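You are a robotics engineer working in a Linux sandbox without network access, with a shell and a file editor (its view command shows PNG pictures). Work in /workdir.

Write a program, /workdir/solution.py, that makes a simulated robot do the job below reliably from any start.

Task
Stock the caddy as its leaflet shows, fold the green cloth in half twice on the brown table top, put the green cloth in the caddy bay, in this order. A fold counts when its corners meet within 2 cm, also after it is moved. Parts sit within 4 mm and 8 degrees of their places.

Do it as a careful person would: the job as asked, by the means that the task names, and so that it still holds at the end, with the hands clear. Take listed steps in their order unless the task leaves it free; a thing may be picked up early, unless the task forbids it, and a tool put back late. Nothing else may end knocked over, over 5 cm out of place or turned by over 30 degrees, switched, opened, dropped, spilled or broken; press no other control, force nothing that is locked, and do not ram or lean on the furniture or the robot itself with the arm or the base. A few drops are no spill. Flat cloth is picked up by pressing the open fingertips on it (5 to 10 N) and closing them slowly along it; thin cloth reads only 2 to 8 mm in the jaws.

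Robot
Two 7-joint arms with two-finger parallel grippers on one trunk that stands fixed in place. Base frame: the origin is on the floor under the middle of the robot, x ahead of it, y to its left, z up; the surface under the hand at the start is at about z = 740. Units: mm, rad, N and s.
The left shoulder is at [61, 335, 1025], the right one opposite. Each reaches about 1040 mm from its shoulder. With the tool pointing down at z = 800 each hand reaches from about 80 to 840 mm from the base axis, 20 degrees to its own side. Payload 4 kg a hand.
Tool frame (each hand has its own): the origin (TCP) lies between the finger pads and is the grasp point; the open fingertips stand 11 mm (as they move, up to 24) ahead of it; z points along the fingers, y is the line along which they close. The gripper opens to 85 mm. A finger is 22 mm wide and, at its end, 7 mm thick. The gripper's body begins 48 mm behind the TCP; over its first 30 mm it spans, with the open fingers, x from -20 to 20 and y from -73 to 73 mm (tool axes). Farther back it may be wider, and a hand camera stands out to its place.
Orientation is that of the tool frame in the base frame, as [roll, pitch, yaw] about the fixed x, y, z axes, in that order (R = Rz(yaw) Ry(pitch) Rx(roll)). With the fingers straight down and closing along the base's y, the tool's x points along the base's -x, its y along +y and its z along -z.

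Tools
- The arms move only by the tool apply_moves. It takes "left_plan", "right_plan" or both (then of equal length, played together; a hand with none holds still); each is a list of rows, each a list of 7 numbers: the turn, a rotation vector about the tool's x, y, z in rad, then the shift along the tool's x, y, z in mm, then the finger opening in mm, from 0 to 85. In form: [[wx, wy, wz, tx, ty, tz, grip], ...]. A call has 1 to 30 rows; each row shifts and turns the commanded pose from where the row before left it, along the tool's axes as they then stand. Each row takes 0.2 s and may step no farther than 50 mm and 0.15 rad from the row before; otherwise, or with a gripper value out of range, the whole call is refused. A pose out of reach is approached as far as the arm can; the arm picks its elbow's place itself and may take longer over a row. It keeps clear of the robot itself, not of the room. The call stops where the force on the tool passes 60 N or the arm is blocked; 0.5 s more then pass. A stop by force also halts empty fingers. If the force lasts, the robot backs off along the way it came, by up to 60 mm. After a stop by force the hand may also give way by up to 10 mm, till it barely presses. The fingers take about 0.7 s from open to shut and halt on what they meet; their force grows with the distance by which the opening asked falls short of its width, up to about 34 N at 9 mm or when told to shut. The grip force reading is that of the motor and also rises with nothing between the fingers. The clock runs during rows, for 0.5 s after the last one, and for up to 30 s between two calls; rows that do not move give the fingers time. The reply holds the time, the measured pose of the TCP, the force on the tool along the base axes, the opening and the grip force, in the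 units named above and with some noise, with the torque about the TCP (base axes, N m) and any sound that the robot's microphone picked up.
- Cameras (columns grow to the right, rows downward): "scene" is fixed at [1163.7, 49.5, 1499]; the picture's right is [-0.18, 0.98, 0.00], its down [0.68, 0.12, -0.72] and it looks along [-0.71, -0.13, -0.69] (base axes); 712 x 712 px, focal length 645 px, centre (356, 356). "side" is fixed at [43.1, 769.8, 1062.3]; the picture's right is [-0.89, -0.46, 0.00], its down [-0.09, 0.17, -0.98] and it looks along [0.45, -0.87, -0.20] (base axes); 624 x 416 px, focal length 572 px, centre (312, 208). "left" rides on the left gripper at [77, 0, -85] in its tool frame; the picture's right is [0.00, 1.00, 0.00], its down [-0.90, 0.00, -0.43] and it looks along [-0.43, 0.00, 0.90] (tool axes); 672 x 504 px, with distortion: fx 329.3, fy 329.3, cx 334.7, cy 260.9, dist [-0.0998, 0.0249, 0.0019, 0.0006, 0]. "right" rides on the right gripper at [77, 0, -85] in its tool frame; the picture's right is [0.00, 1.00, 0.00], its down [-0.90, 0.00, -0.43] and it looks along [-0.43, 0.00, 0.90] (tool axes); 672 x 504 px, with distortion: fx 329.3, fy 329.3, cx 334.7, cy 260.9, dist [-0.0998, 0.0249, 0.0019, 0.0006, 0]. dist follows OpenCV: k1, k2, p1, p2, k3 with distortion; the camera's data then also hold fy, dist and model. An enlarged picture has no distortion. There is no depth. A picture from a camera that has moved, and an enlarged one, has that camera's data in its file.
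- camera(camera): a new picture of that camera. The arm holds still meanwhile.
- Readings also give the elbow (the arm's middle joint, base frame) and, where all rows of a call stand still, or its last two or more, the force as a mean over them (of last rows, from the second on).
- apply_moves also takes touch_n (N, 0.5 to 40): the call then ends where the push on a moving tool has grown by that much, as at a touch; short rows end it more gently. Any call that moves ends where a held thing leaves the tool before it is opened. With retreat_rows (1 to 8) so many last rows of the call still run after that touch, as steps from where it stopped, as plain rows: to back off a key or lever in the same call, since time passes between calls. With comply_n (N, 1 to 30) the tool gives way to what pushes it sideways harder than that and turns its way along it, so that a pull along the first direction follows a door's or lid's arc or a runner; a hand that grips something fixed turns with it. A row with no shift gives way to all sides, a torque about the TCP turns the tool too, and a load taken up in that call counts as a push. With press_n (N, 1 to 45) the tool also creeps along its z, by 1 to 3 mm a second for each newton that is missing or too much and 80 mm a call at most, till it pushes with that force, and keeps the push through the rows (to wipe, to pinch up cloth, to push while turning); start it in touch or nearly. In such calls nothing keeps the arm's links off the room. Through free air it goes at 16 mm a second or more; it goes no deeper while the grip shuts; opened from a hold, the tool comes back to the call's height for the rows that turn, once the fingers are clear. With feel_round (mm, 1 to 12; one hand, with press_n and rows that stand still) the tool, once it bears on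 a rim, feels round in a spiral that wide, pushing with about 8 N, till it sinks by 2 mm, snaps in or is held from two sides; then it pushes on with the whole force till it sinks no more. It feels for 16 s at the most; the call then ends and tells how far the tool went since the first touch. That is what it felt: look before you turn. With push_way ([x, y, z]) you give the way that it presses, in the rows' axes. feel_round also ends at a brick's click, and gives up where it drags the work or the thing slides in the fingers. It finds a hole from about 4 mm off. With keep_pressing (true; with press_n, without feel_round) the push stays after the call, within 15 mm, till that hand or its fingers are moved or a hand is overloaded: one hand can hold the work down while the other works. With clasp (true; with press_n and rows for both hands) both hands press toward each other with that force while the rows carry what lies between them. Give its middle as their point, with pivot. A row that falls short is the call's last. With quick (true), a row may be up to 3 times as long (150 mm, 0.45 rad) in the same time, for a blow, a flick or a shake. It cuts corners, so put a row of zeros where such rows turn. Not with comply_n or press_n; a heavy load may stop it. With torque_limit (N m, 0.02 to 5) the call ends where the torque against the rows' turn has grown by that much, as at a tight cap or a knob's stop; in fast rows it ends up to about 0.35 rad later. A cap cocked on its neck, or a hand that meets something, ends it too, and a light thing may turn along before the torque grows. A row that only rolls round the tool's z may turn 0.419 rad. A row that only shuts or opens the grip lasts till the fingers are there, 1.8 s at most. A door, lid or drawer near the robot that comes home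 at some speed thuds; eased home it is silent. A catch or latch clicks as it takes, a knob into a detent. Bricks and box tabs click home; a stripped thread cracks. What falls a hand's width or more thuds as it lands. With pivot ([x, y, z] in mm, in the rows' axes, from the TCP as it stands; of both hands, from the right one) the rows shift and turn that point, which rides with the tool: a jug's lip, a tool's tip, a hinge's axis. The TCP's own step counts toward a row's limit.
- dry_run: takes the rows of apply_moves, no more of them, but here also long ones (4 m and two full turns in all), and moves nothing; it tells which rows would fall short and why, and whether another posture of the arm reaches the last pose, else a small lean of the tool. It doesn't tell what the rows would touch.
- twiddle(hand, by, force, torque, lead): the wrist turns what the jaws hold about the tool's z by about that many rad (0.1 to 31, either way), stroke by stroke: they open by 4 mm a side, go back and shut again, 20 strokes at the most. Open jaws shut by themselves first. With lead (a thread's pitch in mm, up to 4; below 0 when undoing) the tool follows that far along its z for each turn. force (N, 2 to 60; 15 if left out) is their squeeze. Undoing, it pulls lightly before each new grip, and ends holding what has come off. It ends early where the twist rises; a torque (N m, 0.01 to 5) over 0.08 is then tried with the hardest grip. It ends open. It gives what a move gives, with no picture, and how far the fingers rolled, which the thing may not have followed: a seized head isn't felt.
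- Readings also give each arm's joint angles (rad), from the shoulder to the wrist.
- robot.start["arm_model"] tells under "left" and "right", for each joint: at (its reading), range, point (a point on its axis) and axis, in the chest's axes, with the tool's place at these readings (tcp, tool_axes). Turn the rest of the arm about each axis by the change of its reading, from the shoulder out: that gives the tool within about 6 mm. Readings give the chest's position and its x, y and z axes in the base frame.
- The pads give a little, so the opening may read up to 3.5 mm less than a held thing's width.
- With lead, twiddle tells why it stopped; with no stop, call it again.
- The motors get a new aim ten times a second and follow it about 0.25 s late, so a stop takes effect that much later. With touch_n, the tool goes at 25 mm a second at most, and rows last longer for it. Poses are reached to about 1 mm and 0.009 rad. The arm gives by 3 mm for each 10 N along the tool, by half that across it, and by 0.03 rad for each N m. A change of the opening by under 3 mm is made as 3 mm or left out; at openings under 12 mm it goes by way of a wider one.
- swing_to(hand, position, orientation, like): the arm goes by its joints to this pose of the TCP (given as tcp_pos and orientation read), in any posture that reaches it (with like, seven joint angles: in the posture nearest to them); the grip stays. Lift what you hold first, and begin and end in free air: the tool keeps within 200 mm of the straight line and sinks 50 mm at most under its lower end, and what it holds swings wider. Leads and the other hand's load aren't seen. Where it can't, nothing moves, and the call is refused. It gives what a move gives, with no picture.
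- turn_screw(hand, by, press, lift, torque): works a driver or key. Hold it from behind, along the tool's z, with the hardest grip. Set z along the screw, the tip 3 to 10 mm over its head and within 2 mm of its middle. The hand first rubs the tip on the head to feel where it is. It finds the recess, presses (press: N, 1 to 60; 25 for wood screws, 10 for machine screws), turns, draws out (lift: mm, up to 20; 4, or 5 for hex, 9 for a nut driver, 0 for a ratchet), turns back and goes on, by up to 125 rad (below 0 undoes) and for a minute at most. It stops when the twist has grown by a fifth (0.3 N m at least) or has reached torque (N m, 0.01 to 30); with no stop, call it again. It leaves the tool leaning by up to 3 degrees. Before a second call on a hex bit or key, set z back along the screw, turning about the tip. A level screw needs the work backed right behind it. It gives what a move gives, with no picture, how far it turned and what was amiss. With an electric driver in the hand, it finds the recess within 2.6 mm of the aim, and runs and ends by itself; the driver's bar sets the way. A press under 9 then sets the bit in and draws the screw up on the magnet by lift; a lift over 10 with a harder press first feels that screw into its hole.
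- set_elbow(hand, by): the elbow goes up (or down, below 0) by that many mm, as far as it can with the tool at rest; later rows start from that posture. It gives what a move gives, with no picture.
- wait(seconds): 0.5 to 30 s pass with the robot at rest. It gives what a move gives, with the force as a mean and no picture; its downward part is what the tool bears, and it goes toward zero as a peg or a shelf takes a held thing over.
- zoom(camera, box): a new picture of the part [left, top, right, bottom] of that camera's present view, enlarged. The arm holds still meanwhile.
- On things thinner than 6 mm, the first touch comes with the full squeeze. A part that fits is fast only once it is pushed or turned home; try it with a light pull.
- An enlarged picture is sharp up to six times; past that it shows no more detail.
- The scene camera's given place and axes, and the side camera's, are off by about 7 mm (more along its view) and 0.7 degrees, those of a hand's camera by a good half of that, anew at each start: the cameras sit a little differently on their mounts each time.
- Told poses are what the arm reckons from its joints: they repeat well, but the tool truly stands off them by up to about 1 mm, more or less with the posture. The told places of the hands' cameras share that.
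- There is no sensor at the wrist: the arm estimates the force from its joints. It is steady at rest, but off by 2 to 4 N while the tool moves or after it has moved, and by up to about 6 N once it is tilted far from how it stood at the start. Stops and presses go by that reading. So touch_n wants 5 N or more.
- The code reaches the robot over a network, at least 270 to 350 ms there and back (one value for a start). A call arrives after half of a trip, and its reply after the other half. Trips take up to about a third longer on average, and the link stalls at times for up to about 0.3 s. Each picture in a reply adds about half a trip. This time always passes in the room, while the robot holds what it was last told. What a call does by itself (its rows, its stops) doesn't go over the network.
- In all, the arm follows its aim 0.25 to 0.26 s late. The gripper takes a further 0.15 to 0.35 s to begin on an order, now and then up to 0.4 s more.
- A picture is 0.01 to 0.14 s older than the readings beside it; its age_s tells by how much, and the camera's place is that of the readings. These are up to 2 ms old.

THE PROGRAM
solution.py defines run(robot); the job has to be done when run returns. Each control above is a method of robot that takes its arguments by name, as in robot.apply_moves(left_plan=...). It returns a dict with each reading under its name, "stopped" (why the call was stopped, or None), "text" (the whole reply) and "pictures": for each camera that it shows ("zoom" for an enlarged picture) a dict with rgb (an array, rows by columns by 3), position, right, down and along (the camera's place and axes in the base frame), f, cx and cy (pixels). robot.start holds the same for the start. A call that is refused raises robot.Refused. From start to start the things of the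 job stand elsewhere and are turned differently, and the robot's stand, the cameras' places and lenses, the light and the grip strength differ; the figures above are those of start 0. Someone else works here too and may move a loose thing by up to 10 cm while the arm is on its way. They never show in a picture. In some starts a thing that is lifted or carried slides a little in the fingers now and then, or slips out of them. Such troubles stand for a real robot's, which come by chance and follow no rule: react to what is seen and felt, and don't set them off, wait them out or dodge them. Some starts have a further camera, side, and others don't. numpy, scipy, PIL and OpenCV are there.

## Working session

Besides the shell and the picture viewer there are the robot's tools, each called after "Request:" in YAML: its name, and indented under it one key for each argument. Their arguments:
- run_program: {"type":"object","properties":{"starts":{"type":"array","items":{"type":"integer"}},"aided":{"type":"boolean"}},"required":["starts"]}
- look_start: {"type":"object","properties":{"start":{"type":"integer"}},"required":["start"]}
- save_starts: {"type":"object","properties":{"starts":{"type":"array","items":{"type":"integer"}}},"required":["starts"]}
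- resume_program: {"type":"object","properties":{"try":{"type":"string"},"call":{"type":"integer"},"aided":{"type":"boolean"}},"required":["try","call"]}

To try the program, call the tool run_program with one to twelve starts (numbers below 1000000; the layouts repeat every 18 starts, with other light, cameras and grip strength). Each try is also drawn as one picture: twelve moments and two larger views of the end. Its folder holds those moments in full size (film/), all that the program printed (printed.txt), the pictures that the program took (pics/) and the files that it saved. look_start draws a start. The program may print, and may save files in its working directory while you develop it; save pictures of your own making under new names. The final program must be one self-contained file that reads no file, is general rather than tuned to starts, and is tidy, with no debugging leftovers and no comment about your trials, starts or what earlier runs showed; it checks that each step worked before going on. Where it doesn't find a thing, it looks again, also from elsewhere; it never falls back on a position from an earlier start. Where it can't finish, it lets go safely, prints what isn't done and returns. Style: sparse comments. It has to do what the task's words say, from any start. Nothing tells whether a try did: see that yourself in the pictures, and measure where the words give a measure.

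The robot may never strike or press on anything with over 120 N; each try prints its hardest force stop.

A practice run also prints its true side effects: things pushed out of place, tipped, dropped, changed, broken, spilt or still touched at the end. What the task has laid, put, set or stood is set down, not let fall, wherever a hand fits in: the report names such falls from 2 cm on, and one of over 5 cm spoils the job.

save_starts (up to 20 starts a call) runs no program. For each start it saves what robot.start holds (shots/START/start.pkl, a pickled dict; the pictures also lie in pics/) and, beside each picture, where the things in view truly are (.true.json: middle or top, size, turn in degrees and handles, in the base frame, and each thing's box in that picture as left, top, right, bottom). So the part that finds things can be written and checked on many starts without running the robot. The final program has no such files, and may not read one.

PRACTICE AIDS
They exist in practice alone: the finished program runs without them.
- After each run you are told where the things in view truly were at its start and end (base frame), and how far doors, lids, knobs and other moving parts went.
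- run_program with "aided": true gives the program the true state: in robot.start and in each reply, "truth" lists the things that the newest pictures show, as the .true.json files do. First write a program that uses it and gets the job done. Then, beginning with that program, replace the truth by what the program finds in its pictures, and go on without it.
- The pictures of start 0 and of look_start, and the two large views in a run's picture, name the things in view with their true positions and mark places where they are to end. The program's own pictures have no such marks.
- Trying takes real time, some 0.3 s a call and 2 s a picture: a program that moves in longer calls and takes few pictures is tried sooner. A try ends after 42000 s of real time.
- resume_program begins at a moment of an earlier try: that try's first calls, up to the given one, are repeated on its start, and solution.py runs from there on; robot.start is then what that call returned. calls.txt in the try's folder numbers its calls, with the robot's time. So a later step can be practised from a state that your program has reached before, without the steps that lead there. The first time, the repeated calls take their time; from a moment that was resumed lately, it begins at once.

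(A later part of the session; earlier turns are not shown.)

View /workdir/dev/a.png

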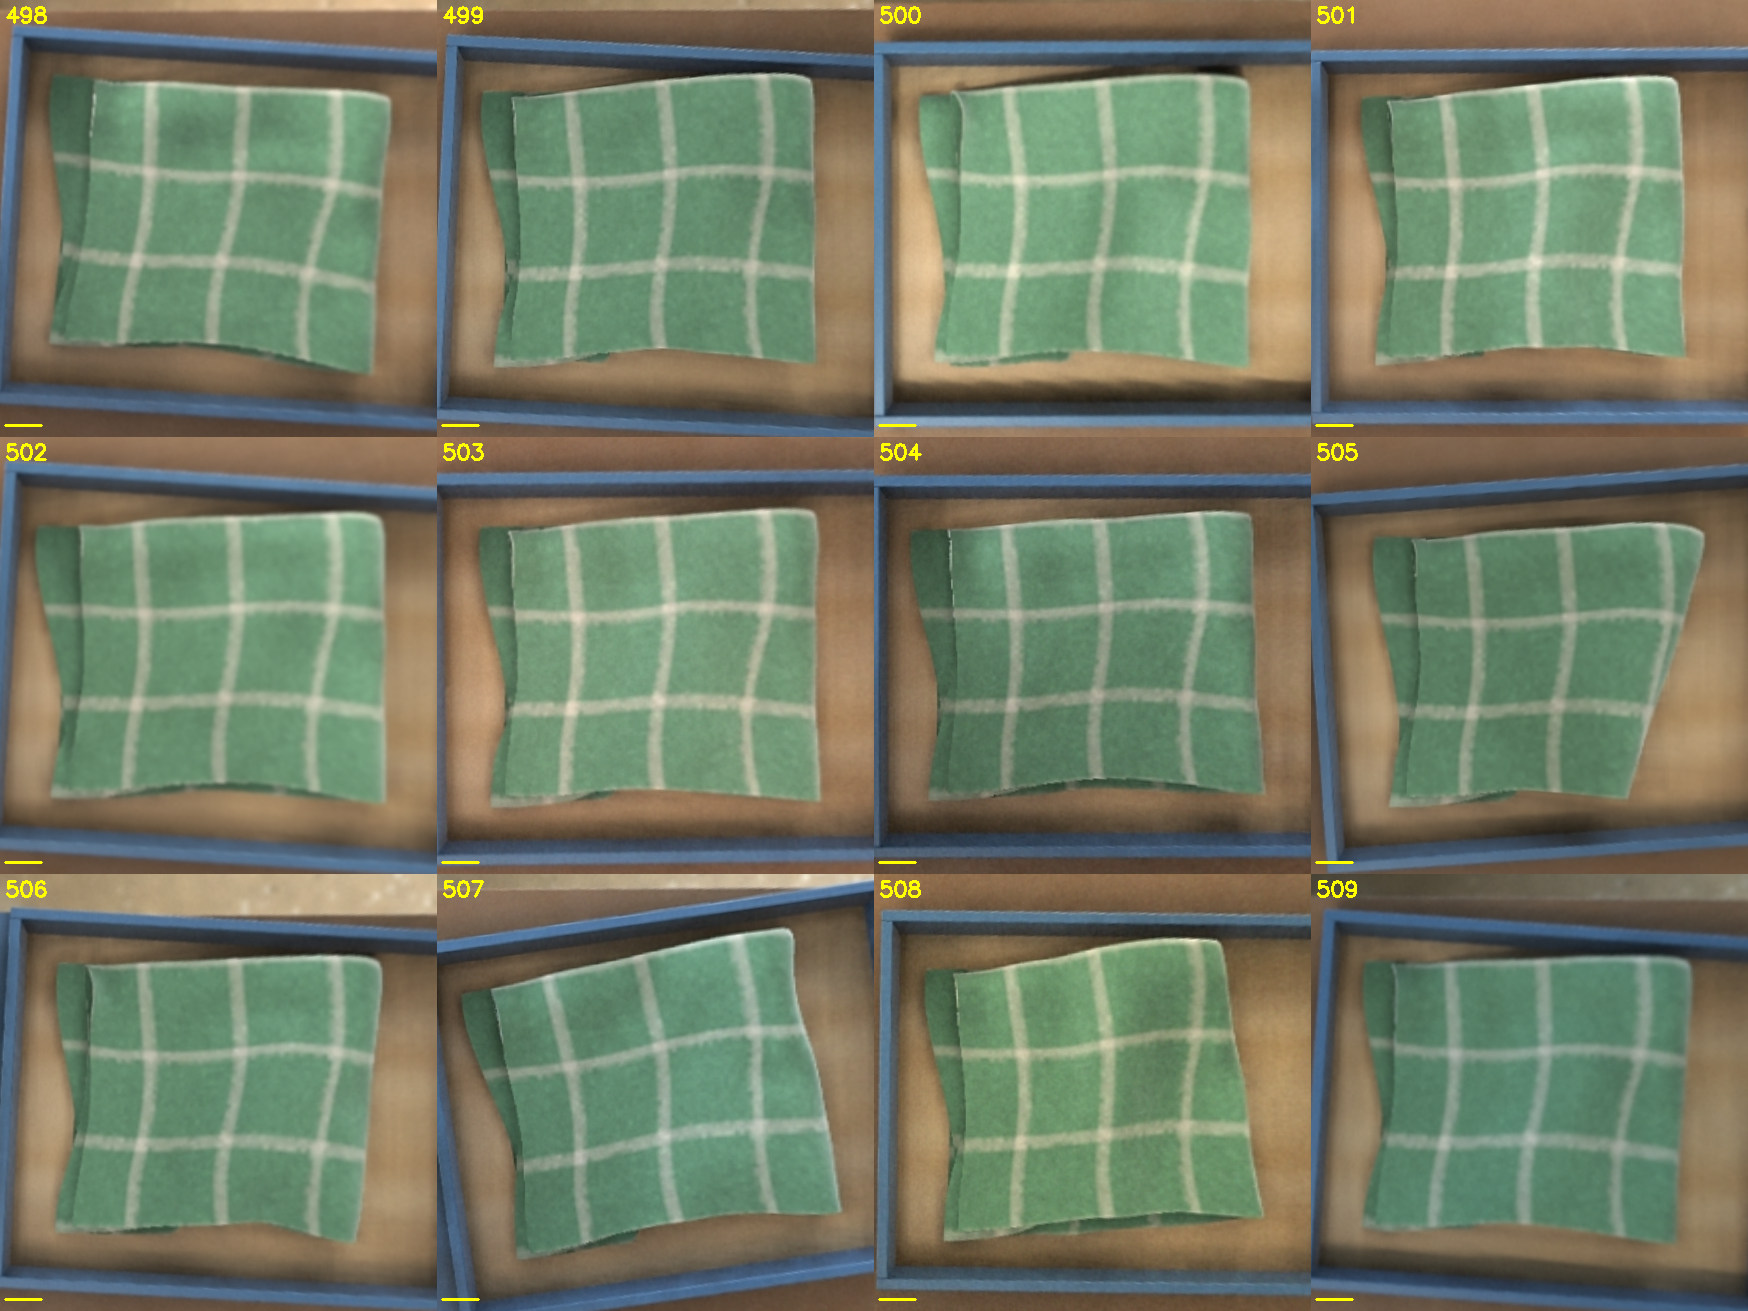

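```bash
cd /workdir; ls; ls dev | head -300; wc -l solution.py; cmp solution.py dev/final_055.py && echo same
```

```text
__pycache__
dev
pics
runs
shots
solution.py
src
start0
a.png
ab.py
b.png
build.sh
bx.sh
c.png
cases.py
chk.py
d.png
data.py
e1.py
e2.py
e3.py
e4.py
e5.py
e6.py
e7.py
final.sh
final_032.py
final_042.py
final_044.py
final_045.py
final_046.py
final_049.py
final_054.py
final_055.py
g_fold_017.py
g_fold_020.py
g_fold_021.py
g_fold_022.py
g_fold_030.py
g_fold_033.py
g_fold_043.py
geo.py
kin.py
left.png
lg.py
lib0.py
libx.py
lint.py
mkstate.py
model.py
mont.py
pm.py
pm2.py
pool.py
r042.txt
r044.txt
r045.txt
r046.txt
r047.txt
r049.txt
r050.txt
r054.txt
r055.txt
res.sh
right.png
s312.png
s313.png
scene0.png
scene1.png
sheet.py
shim.py
src_040
src_042
src_044
src_045
src_046
src_049
src_054
src_055
state.py
t1.py
t10.py
t100.py
t101.pkl
t101.py
t102.py
t103.py
t104.py
t105.py
t106.py
t11.py
t12.py
t13.py
t14.py
t15.py
t16.py
t17.py
t18.py
t19.py
t2.py
t20.py
t21.py
t22.py
t23.py
t24.py
t25.py
t26.py
t27.py
t28.py
t29.py
t3.py
t30.py
t31.py
t32.py
t33.py
t34.py
t35.py
t36.py
t37.py
t38.py
t39.py
t4.py
t40.py
t41.py
t42.py
t43.py
t44.py
t45.py
t46.py
t47.py
t48.py
t49.py
t5.py
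t50.py
t51.py
t52.py
t53.py
t53_filler.txt
t54.py
t55.py
t55_filler.pkl
t55_roller.pkl
t55_stain.pkl
t56.py
t57.py
t57_filler.pkl
t57_roller.pkl
t57_stain.pkl
t58.py
t59.py
t6.py
t60.pkl
t60.py
t61.py
t62.py
t63.py
t64.py
t65.py
t66.py
t67.py
t68.py
t69.py
t7.py
t70.py
t70b.py
t71.py
t72.py
t73.py
t74.py
t75.py
t76.py
t77.py
t78.py
t79.py
t8.py
t80.py
t81.py
t82.py
t83.npy
t83.py
t84.py
t85.py
t86.py
t87.pkl
t87.py
t88.py
t89.npy
t89.py
t9.py
t90.py
t91.py
t92.py
t93.py
t94.py
t95.py
t96.py
t97.py
t98.pkl
t98.py
t99.npy
t99.py
tab.py
x1.py
x10.py
x11.py
x12.py
x13.py
x14.py
x15.py
x16.py
x17.py
x18.py
x19.py
x2.py
x20.py
x21.py
x22.py
x3.py
x4.py
x5.py
x6.py
x7.py
x8.py
x9.py
1565 solution.py
same
```

```bash
cd /workdir; cat solution.py | sed -n 1,520p
```

```text
"""Stocks the caddy, folds the green cloth twice and lays it in the caddy's bay."""
from contextlib import suppress
from functools import partial
from itertools import product

import cv2
import numpy as np
from scipy.ndimage import maximum_filter1d
from scipy.optimize import least_squares
from scipy.spatial.transform import Rotation

X, Y, Z = np.eye(3)
TABLE = 740.0
HANDS = ('left', 'right')


class Failed(Exception):
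    """The job cannot go on."""


class Mishap(Failed):
    """A step went wrong, and may be tried again."""


def at(p, z):
    return np.array([p[0], p[1], z], float)


def unit(v):
    return v / np.linalg.norm(v)


def dist(p, q):
    return float(np.hypot(p[0] - q[0], p[1] - q[1]))


def heading(angle):
    return np.array([np.cos(angle), np.sin(angle), 0.0])


def angle_of(v):
    return float(np.arctan2(v[1], v[0]))


def wrap(angle, period=2 * np.pi):
    return (angle + period / 2) % period - period / 2


def rotation(vector):
    return cv2.Rodrigues(np.array(vector, float))[0]


def ring(n):
    a = np.arange(n) * 2 * np.pi / n
    return np.c_[np.cos(a), np.sin(a), 0 * a]


def tip_reach(grip):
    """How far the fingertips stand ahead of the TCP at this opening."""
    return float(np.interp(grip, [0, 15, 30, 40, 50, 55, 71, 85], [24, 23.9, 23.3, 22.1, 20.6, 19.8, 15.8, 11]))


# ---------------------------------------------------------------- pictures

# Colours, told by log(red / green), log(blue / green) and the log of the brightness against the picture's median.
TONES = {
    'red': lambda a, b, light: (a + b > 0.24) & (a > 0.4),
    'yellow': lambda a, b, light: (2 * a + b < -0.18) & (a > -0.08) & (b < -0.22),
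    'grey': lambda a, b, light: (b - a > -0.3) & (b - a < 0.2) & (b > -0.2) & (a > -0.13) & (light < 0.05),
    'blue': lambda a, b, light: (b - a > 0.27) & (b > 0.08),
    'green': lambda a, b, light: (a < -0.04) & (a + b < -0.17),
}
CONTRASTS = {'red': (1, -1.75, 0.75), 'yellow': (-0.6, 1.5, -1), 'grey': (-1, 0, 1), 'blue': (-1, 0, 1)}
MOUNT_SPREAD = np.array([3, 3, 7, 0.005, 0.005, 0.005])


class View:
    """A picture with its camera. `mount` is the camera's shift and turn from its told place."""

    def __init__(self, picture, mount=None, grip=None):
        self.rgb = picture['rgb'].astype(np.float32)
        self.told = np.array(picture['position'], float)
        self.axes = np.array([picture['right'], picture['down'], picture['along']], float).T
        self.focal = np.array([picture['f'], picture.get('fy', picture['f'])], float)
        self.centre = np.array([picture['cx'], picture['cy']], float)
        self.lens = np.array(picture.get('dist', np.zeros(5)), float)
        self.mount = np.zeros(6) if mount is None else mount
        self.clear = np.pad(np.ones(np.subtract(self.rgb.shape[:2], 4), bool), 2)
        if grip is not None:
            self.clear &= ~self.fingers(grip)
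        r, g, b = np.log(cv2.GaussianBlur(self.rgb, (0, 0), 0.8) + 4).transpose(2, 0, 1)
        self.hues, self.shades, self.tones = (r - g, b - g, g - np.median(g)), 40 * np.log(self.rgb + 10), {}

    def pose(self, mount=None):
        mount = self.mount if mount is None else mount
        return self.told + self.axes @ mount[:3], self.axes @ rotation(mount[3:])

    @property
    def eye(self):
        return self.pose()[0]

    def local(self, points):
        eye, axes = self.pose()
        return (np.asarray(points, float) - eye) @ axes

    def project(self, points):
        d = self.local(points)
        depth = np.maximum(d[..., 2], 1.0)
        x, y = d[..., 0] / depth, d[..., 1] / depth
        k1, k2, p1, p2, k3 = self.lens
        r = np.minimum(x * x + y * y, 3.0)
        x, y = x * k + 2 * p1 * x * y + p2 * (r + 2 * x * x), y * k + p1 * (r + 2 * y * y) + 2 * p2 * x * y
        return np.stack([x, y], -1) * self.focal + self.centre

    def ray(self, pixel):
        """The point one unit ahead of the camera, in its frame, that this pixel shows."""
        matrix = np.array([[self.focal[0], 0, self.centre[0]], [0, self.focal[1], self.centre[1]], [0, 0, 1]])
        return np.append(cv2.undistortPoints(np.array([[pixel]], float), matrix, self.lens), 1.0)

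    def sample(self, points, image=None):
        """The picture's values at a two-dimensional array of points."""
        uv = np.clip(self.project(points) - 0.5, -9, 9999).astype(np.float32)
        return cv2.remap(self.rgb if image is None else image, uv, None, cv2.INTER_LINEAR,
                         borderMode=cv2.BORDER_REPLICATE)

    def fingers(self, grip):
        """Mask of the pixels in which a hand camera sees the fingers, with some margin."""
        v, u = np.indices(self.rgb.shape[:2])
        right, down = (u - self.centre[0]) / self.focal[0], (v - self.centre[1]) / self.focal[1]
        right, down = (1 - self.lens[0] * (right ** 2 + down ** 2)) * np.array([right, down])
        inward, mask = np.maximum(0.902 * down + 0.431, 1e-6), False
        for gap in (64, 77, 90):
            y, z = abs(right) * gap / inward, (0.902 - 0.431 * down) * gap / inward - 85
            outer = grip / 2 + np.interp(z, [-45, -38, -10, 10], [70, 44, 30, 19])
            mask = mask | (z < tip_reach(grip) + 3) & (y > grip / 2 - 4) & (y < outer)
        return mask

    def shows(self, points):
        """Which points lie in the picture and not behind the hand's own fingers."""
        uv = np.clip(np.nan_to_num(self.project(points)), 0, np.subtract(self.clear.shape[::-1], 1)).astype(int)
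        return self.clear[uv[..., 1], uv[..., 0]]

    def hull(self, points):
        return cv2.convexHull(self.project(points).astype(np.float32))

    def hidden(self, points, covers):
        """Which points fall within the picture of one of these convex bodies, each given by points."""
        hulls = [self.hull(cover) for cover in covers if self.local(cover)[:, 2].min() > 40]
        return np.array([any(cv2.pointPolygonTest(hull, tuple(pixel), False) > 0 for hull in hulls)
                         for pixel in self.project(points)])

    def lift(self, local, z, mount=None):
        """Where the rays through points in the camera's frame meet the height z."""
        eye, axes = self.pose(mount)
        rays = local @ axes.T
        return eye + rays * ((z - eye[2]) / rays[..., 2])[..., None]

    def tone(self, name):
        """Mask of the pixels that have the named colour."""
        if name not in self.tones:
            self.tones[name] = TONES[name](*self.hues).astype(np.float32)
        return self.tones[name]

    def contrast(self, name):
        """A grey picture in which the named colour is bright against what surrounds it."""
        return self.rgb @ np.array(CONTRASTS[name], np.float32)

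    def edges(self, points, normals, image, reach, least):
        """Finds along each normal where a grey `image` falls, or a colour one changes, most steeply.

        Gives the hits and which of them are sound."""
        def fall(a, b):
            return a - b if image.ndim == 2 else np.linalg.norm(a - b, axis=-1)

        steps = np.linspace(-reach, reach, 41)
        line = points[:, None] + steps[:, None] * normals[:, None]
        values = cv2.GaussianBlur(self.sample(line, image), (9, 1), 1.6)
        slope = fall(values[:, :-2], values[:, 2:])
        best = np.clip(np.argmax(slope, 1), 1, 37)
        rows = np.arange(len(points))
        before, peak, after = (slope[rows, best + k] for k in (-1, 0, 1))
        nudge = np.clip((after - before) / (2 * np.maximum(2 * peak - before - after, 1e-6)), -1, 1)
        hits = points + ((best + nudge - 19) * reach / 20)[:, None] * normals
        drop = fall(values[rows, np.maximum(best - 7, 0)], values[rows, np.minimum(best + 9, 40)])
        return hits, (drop > least) & (best > 1) & (best < 37) & self.shows(hits)


def grid(low, high, pitch, z):
    """Points of a level grid, indexed [x, y]."""
    x, y = np.meshgrid(np.arange(low[0], high[0], pitch), np.arange(low[1], high[1], pitch), indexing='ij')
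    return np.stack([x, y, np.full(x.shape, float(z))], -1)


# ---------------------------------------------------------------- the caddy

class Caddy:
    """The caddy's place. Its own x runs from the block with the holes toward the bay."""
    HALF = (162.5, 100.0)
    BAY = (-86.8, 157.0, 94.4)
    FLOOR, BLOCK, RIM, PEG_TOP = 746.0, 762.0, 770.0, 807.0
    HOLES = ((-127.6, 60.1, 24.4), (-127.6, -62.0, 15.5))
    PEG = (-127.3, -6.0)

    def __init__(self, x, y, turn):
        self.pose = np.array([x, y, turn], float)
        self.centre = np.array([x, y, 0.0])
        self.axes = rotation([0, 0, turn])

    def point(self, x, y, z):
        return self.centre + self.axes @ [x, y, z]

    def own(self, points):
        return (np.asarray(points) - self.centre) @ self.axes

    @property
    def bay(self):
        return self.point((self.BAY[0] + self.BAY[1]) / 2, 0, self.FLOOR)

    def outside(self, points):
        return (abs(self.own(points)[..., :2]) - self.HALF).max(-1)

    def raised(self, points):
        """Which points lie over the walls or the block."""
        outside = self.outside(points)
        return (outside < 4) & ((outside > -11) | (self.own(points)[..., 0] < self.BAY[0]))

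    def floor(self, point, radius):
        """The height of what bears a round thing at this place."""
        if self.outside(point) > 0:
            return TABLE
        own = self.own(point)
        sunk = own[0] > self.BAY[0] or any(dist(own, hole) < hole[2] - radius + 5 for hole in self.HOLES)
        return self.FLOOR if sunk else self.BLOCK

    def outline(self, view):
        """Points on the border of the blue paint as the camera sees it, with their outward normals."""
        (length, width), (near, far, inner) = self.HALF, self.BAY
        sides = [((-length, -85), (-length, 85), (-1, 0), self.BLOCK), ((length, -85), (length, 85), (1, 0), self.RIM),
                 ((near, -70), (near, 70), (1, 0), self.RIM), ((far, -70), (far, 70), (-1, 0), self.RIM)]
        for s in (1, -1):
            sides += [((-75, s * width), (150, s * width), (0, s), self.RIM),
                      ((-155, s * width), (-105, s * width), (0, s), self.BLOCK),
                      ((-65, s * inner), (135, s * inner), (0, -s), self.RIM)]
        rows = [[*p, *n, top, self.FLOOR] for a, b, n, top in sides for p in np.linspace(a, b, 12)]
        rows += [[x + r * n[0], y + r * n[1], -n[0], -n[1], self.BLOCK, self.BLOCK]
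                 for x, y, r in self.HOLES for n in ring(32)]
        rows = np.array(rows)
        points, normals = rows[:, :2] @ self.axes.T[:2] + self.centre, rows[:, 2:4] @ self.axes.T[:2]
        facing = ((view.told - points) * normals).sum(1) > 0
        points[:, 2] = np.where(facing, rows[:, 5], rows[:, 4])
        return points + normals * view.local(points)[:, 2:] * 0.2 / view.focal[0], normals


def spot_caddy(views):
    """Matches the caddy's plan against the blue in the pictures."""
    cells = grid((200, -750), (1050, 600), 4, 764)
    blue = sum(v.sample(cells, v.tone('blue')) * v.shows(cells) for v in views).astype(np.float32)
    patch = grid((-216, -216), (217, 217), 4, 0)
    best = (0, None)
    for turn in np.arange(0, 2 * np.pi, 0.06):
        trial = Caddy(0, 0, turn)
        paint = trial.raised(patch)
        kernel = paint - 0.6 * (~paint & (trial.outside(patch) < 22))
        score = cv2.filter2D(blue, -1, (kernel / paint.sum()).astype(np.float32), borderType=cv2.BORDER_CONSTANT)
        k = np.unravel_index(np.argmax(score), score.shape)
        if score[k] > best[0]:
            best = (score[k], Caddy(*cells[k][:2], turn))
    return best[1] if best[0] > 0.3 else None


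def fit_caddy(caddy, views, reaches, mount=None, covers=()):
    """Snaps the caddy to the pictures' edges, and with it the camera's `mount` if given. None if it won't fit."""
    free = 3 if mount is None else 9
    images = [v.contrast('blue') for v in views]
    for reach in reaches:
        found, expected = [], 0
        for view, image in zip(views, images):
            points, normals = caddy.outline(view)
            shown = view.shows(points) & ~view.hidden(points, covers)
            hits, sound = view.edges(points, normals, image, reach, 18)
            sound &= shown
            expected += ((normals[shown] @ caddy.axes)[:, :2] ** 2).sum(0)
            found.append((view, view.local(hits[sound]), caddy.own(points[sound]), normals[sound] @ caddy.axes))
        if sum(len(f[1]) for f in found) < 20:
            return None

        def misses(x):
            trial, shift = Caddy(*x[:3]), None if mount is None else x[3:]
            return np.concatenate([((trial.own(v.lift(rays, p[:, 2], shift)) - p) * n).sum(1)
                                   for v, rays, p, n in found] + [x[3:] / MOUNT_SPREAD[:free - 3]] * 4)

        start = caddy.pose if mount is None else np.r_[caddy.pose, mount]
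        fit = least_squares(misses, start, loss='cauchy', f_scale=reach / 6,
                            x_scale=np.r_[3, 3, 0.02, MOUNT_SPREAD][:free])
        caddy = Caddy(*fit.x[:3])
        if mount is not None:
            mount[:] = fit.x[3:]
    normals = np.concatenate([f[3] for f in found])
    agreeing = (normals[abs(fit.fun[:len(normals)]) < 1.2, :2] ** 2).sum(0)
    return caddy if np.all(agreeing > np.maximum(0.55 * expected, 4)) else None


# ---------------------------------------------------------------- the parts

class Part:
    """A round part. Its mark is the cylinder (colour, radius, from and to what height) by which it is seen.

    Its barrel (radius, from and to what height) is the plain cylinder under the mark, if there is one."""

    def __init__(self, name, radius, height, mark, barrel, hold, seat):
        self.name, self.radius, self.height, self.barrel = name, radius, height, barrel
        self.tone, self.mark = mark[0], mark[1:]
        self.mark_middle, self.hold, self.seat = (mark[2] + mark[3]) / 2, hold, seat
        # A mark that is about as long as it is wide tells nothing of the direction.
        self.shows_axis = abs(mark[3] - mark[2] - 2 * mark[1]) > 20
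        self.reversible = seat[2] == Caddy.BLOCK
        self.entry = Caddy.PEG_TOP if self.reversible else Caddy.BLOCK
        self.foot, self.axis, self.in_camera, self.seated = None, Z, None, False

    def rims(self, foot, axis, mark=None):
        radius, low, high = mark or self.mark
        a = unit(np.cross(axis, X if abs(axis[0]) < 0.7 else Y))
        rim = radius * ring(48) @ np.array([a, np.cross(axis, a), axis])
        return np.r_[foot + low * axis + rim, foot + high * axis + rim]

    def body(self, foot, axis, margin=0):
        return self.rims(foot, axis, (self.radius + margin, -margin, self.height + margin))

    @property
    def standing(self):
        return self.axis[2] > 0.96


def leaflet_parts():
    """The parts in the order of the leaflet's steps, each with its seat in the caddy."""
    wide, narrow = ((x, y, Caddy.FLOOR) for x, y, _ in Caddy.HOLES)
    return [Part('filler tub', 24.5, 42, ('red', 24.4, 34.2, 41.7), (23.6, 0.7, 34), 25, wide),
            Part('roller sleeve', 17, 76, ('yellow', 16.7, 1.7, 76.1), None, 44, (*Caddy.PEG, Caddy.BLOCK)),
            Part('stain bottle', 14.5, 66, ('grey', 10.4, 51.3, 66), (14.4, 0.5, 44), 24, narrow)]


def outline_hits(view, part, foot, axis, reach, caddy):
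    """Seeks the mark's outline in the picture; given the caddy, all of the part's outline that is not sunk in it.

    Gives how many places were tried, and a row for each hit: eye, tangent plane's normal, rim's radius and height."""
    sight = unit(foot + part.mark_middle * axis - view.eye)
    side = unit(np.cross(axis, sight))
    ways = ring(60) @ np.array([side, np.cross(sight, side), sight])
    shapes = [part.mark, part.barrel] if caddy and part.barrel else [part.mark]
    tried, rows = 0, []
    for shape in shapes:
        radius, low, high = shape
        normals, heights = ways, np.where(ways @ axis > 0, high, low)
        if shape is part.barrel:
            normals, heights = ways[ways @ axis < 0][::2], heights[ways @ axis < 0][::2]
        if caddy:
            along = np.arange(low + 3, high, 2.5 / max(np.linalg.norm(np.cross(axis, sight)), 0.1))
            normals, heights = np.r_[normals, np.repeat([side, -side], len(along), 0)], np.r_[heights, along, along]
        outward = normals - np.outer(normals @ axis, axis)
        points = foot + np.outer(heights, axis) + radius * outward / np.linalg.norm(outward, axis=1)[:, None]
        # The glossy cap has no steady colour of its own: close by, any edge will do.
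        any_edge = shape is part.barrel or part.tone == 'grey' and reach <= 3
        hits, sound = view.edges(points, normals, view.shades if any_edge else view.contrast(part.tone), reach, 7)
        shown = view.shows(points)
        if caddy:
            shown &= ~caddy.raised(points) | (points[:, 2] > Caddy.BLOCK)
        if len(shapes) > 1 and (shape is part.mark) == (axis @ sight > 0):
            shown &= ~view.hidden(points, [part.rims(foot, axis, shapes[shape is part.mark])])
        normals = np.cross(hits - view.eye, np.cross(normals, sight))
        normals /= np.linalg.norm(normals, axis=1)[:, None]
        tried += shown.sum()
        rows.append(np.c_[np.tile(view.eye, (len(hits), 1)), normals, radius + 0 * heights, heights][sound & shown])
    return tried, np.concatenate(rows)


def fit_part(views, part, placing, spread, reaches, caddy=None):
    """Fits the outline; placing(x) gives (foot, axis). Gives them and the share of the outline that agrees."""
    def misses(x):
        foot, axis = placing(x)
        slant = normals @ axis
        return ((foot - eyes) * normals).sum(1) + heights * slant + radii * np.sqrt(np.maximum(1 - slant ** 2, 0))

    x = np.zeros(len(spread))
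    for reach in reaches:
        tried, rows = zip(*(outline_hits(view, part, *placing(x), reach, caddy) for view in views))
        rows = np.concatenate(rows)
        if len(rows) < 12:
            return (*placing(x), 0.0)
        eyes, normals, radii, heights = rows[:, :3], rows[:, 3:6], rows[:, 6], rows[:, 7]
        x = least_squares(lambda x: np.r_[misses(x), x / spread], x, loss='cauchy', f_scale=reach / 5, x_scale=spread).x
    close = abs(misses(x)) < 0.5 + np.linalg.norm(placing(x)[0] - eyes, axis=1) / 600
    return (*placing(x), close.sum() / max(sum(tried), 24 * len(views)))


def guess_part(view, part, caddy, leaning):
    """Poses (foot, axis) that would explain a blob of the mark's colour: leaning, or else standing or lying."""
    if leaning:
        axes = np.concatenate([np.sin(a) * ring(16) + np.cos(a) * Z for a in (0.35, 0.7, 1.0, 1.3)])
        stances = [(None, z, axes) for z in range(755, 840, 7)]
    else:
        stances = [(level, level + rise, axes) for level in (TABLE, Caddy.FLOOR, Caddy.BLOCK)
                   for rise, axes in ((part.mark_middle, [Z]), (part.radius, ring(36)))]
    masks = [cv2.morphologyEx(view.tone(part.tone).astype(np.uint8), cv2.MORPH_OPEN, np.ones((k, k))) for k in (3, 7)]
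    for contour in (c for mask in masks for c in cv2.findContours(mask, cv2.RETR_EXTERNAL, cv2.CHAIN_APPROX_SIMPLE)[0]):
        blob = cv2.convexHull(contour).astype(np.float32) + 0.5
        m = cv2.moments(blob)
        if m['m00'] < 40 or cv2.contourArea(contour) < 0.5 * m['m00']:
            continue
        ray = view.ray([m['m10'] / m['m00'], m['m01'] / m['m00']])
        for level, z, axes in stances:
            mark = view.lift(ray, z)
            borne = caddy.outside(mark) < 45 if leaning else caddy.floor(mark, part.radius) == level
            if not (borne and 250 < mark[0] < 1050 and abs(mark[1]) < 750 and view.shows(mark)):
                continue
            for axis in axes:
                foot = mark - part.mark_middle * axis
                if leaning and not -4 < foot[2] - part.radius * np.hypot(*axis[:2]) - TABLE < 30:
                    continue
                shape = view.hull(part.rims(foot, axis))
                common = cv2.intersectConvexConvex(shape, blob)[0]
                if common > (0.35 if leaning else 0.5) * (cv2.contourArea(shape) + m['m00'] - common):
                    yield foot, axis


def evidence(view, part, foot, axis):
    """How much more of the mark's colour the picture has inside its silhouette than just round it."""
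    shape = view.hull(part.rims(foot, axis))[:, 0] - 0.5
    low = np.maximum(shape.min(0).astype(int) - 12, 0)
    high = np.maximum(shape.max(0).astype(int) + 13, 0)
    window = np.s_[low[1]:high[1], low[0]:high[0]]
    clear, colour = view.clear[window], view.tone(part.tone)[window]
    if not clear.any():
        return 0.0
    inside = cv2.fillConvexPoly(np.zeros(clear.shape, np.uint8), ((shape - low) * 16).astype(np.int32), 1, shift=4)
    around = clear & (cv2.dilate(inside, np.ones((17, 17))) > cv2.dilate(inside, np.ones((3, 3))))
    inside = clear & (inside > 0)
    if not around.any() or inside.sum() <= 0.4 * cv2.contourArea(shape):
        return 0.0
    return float(colour[inside].mean() - 1.5 * colour[around].mean())


def flanks(view, part, foot, axis):
    """How far the picture has an edge along both sides of the body, from 0 to 1."""
    side = unit(np.cross(axis, foot - view.eye))
    line = foot + np.linspace(0.08, 0.7, 12)[:, None] * part.height * axis
    share = 1.0
    for way in (side, -side):
        points = line[:, None] + (part.radius + np.linspace(-2.4, 2.4, 5))[:, None] * way
        shades = view.sample(points, view.shades)
        step = np.linalg.norm(shades[:, 2:] - shades[:, :-2], axis=-1).max(1)
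        share *= np.mean(np.clip((step - 3) / 8, 0, 1) * view.shows(points[:, 2]))
    return float(share)


def spot_part(views, part, caddy):
    """The pose (foot, axis) on which the pictures from different places agree best, or None."""
    def colour(pose):
        scores = sorted(evidence(view, part, *pose) for view in views)
        return (scores[-1] + 2 * scores[-2]) / 3

    def merit(pose):
        return colour(pose) + np.mean([flanks(view, part, *pose) for view in views])

    def moved(pose, turn, shift=0):
        axis = rotation(turn) @ pose[1]
        return pose[0] + part.mark_middle * (pose[1] - axis) + shift, axis

    def guesses(leaning):
        return [pose for view in views for pose in guess_part(view, part, caddy, leaning)]

    def propped(pose):
        return caddy.raised(part.body(*pose, 2)).any()

    def fitted(start, free):
        freedom = np.ones(6) if free else np.array([1, 1, 0, 0, 0, 1])
        *pose, agree = fit_part(views, part, lambda x: moved(start, (freedom * x)[3:], (freedom * x)[:3]),
                                np.repeat([15, 0.5], 3), (6, 6, 4, 2.5, 1.5), caddy)
        seen_twice = sum(view.shows(pose[0] + part.mark_middle * pose[1]) for view in views) > 1
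        return seen_twice * (agree + colour(pose) / 2), pose

    def alike(a, b, angle, gap):
        return a[1] @ b[1] > np.cos(angle) and np.linalg.norm(a[0] - b[0] + part.mark_middle * (a[1] - b[1])) < gap

    stood = [(part.foot, Z)] if part.foot is not None and part.standing and part.foot[2] < TABLE + 1 else []
    best = max(guesses(False) + stood, key=lambda pose: colour(pose) + 0.06 * pose[1][2], default=None)
    if best and not best[1][2]:
        best = max((moved(best, a * Z) for a in np.radians(range(0, 360, 5))), key=merit)
    if best and colour(best) < 0.45 and merit(best) < 1.0:
        best = None
    if not best or propped(best) or (colour(best) < 0.62 if best[1][2] else merit(best) < 1.2):
        starts = [best] if best else []
        for pose in sorted((pose for pose in guesses(True) if colour(pose) > 0.15), key=merit, reverse=True):
            if len(starts) < 9 and not any(alike(pose, start, 0.35, 15) for start in starts):
                starts.append(pose)
        score, best = fitted(best, False) if best else (0, None)
        rival, leaning = max((fitted(start, True) for start in starts), key=lambda fit: fit[0], default=(0, None))
        if rival > max(score + 0.04, 0.8):
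            if not best or (propped(leaning) or rival > score + 0.25) and not alike(best, leaning, 0.2, 7):
                best = leaning
    return moved(best, np.pi * Z) if best and part.reversible and best[1][1] > 0 and best[1][2] < 0.1 else best


# ---------------------------------------------------------------- the cloth

CLOTH = np.array([305.0, 365.0])


def disc(radius):
    return cv2.getStructuringElement(cv2.MORPH_ELLIPSE, (2 * radius + 1,) * 2)


def largest(mask):
    """The mask's largest patch, without holes."""
    contours = cv2.findContours(mask.astype(np.uint8), cv2.RETR_EXTERNAL, cv2.CHAIN_APPROX_NONE)[0]
    patch = np.zeros(mask.shape, np.uint8)
    return cv2.drawContours(patch, [max(contours, key=cv2.contourArea)], -1, 1, -1) if contours else patch


def spot_cloth(views):
```

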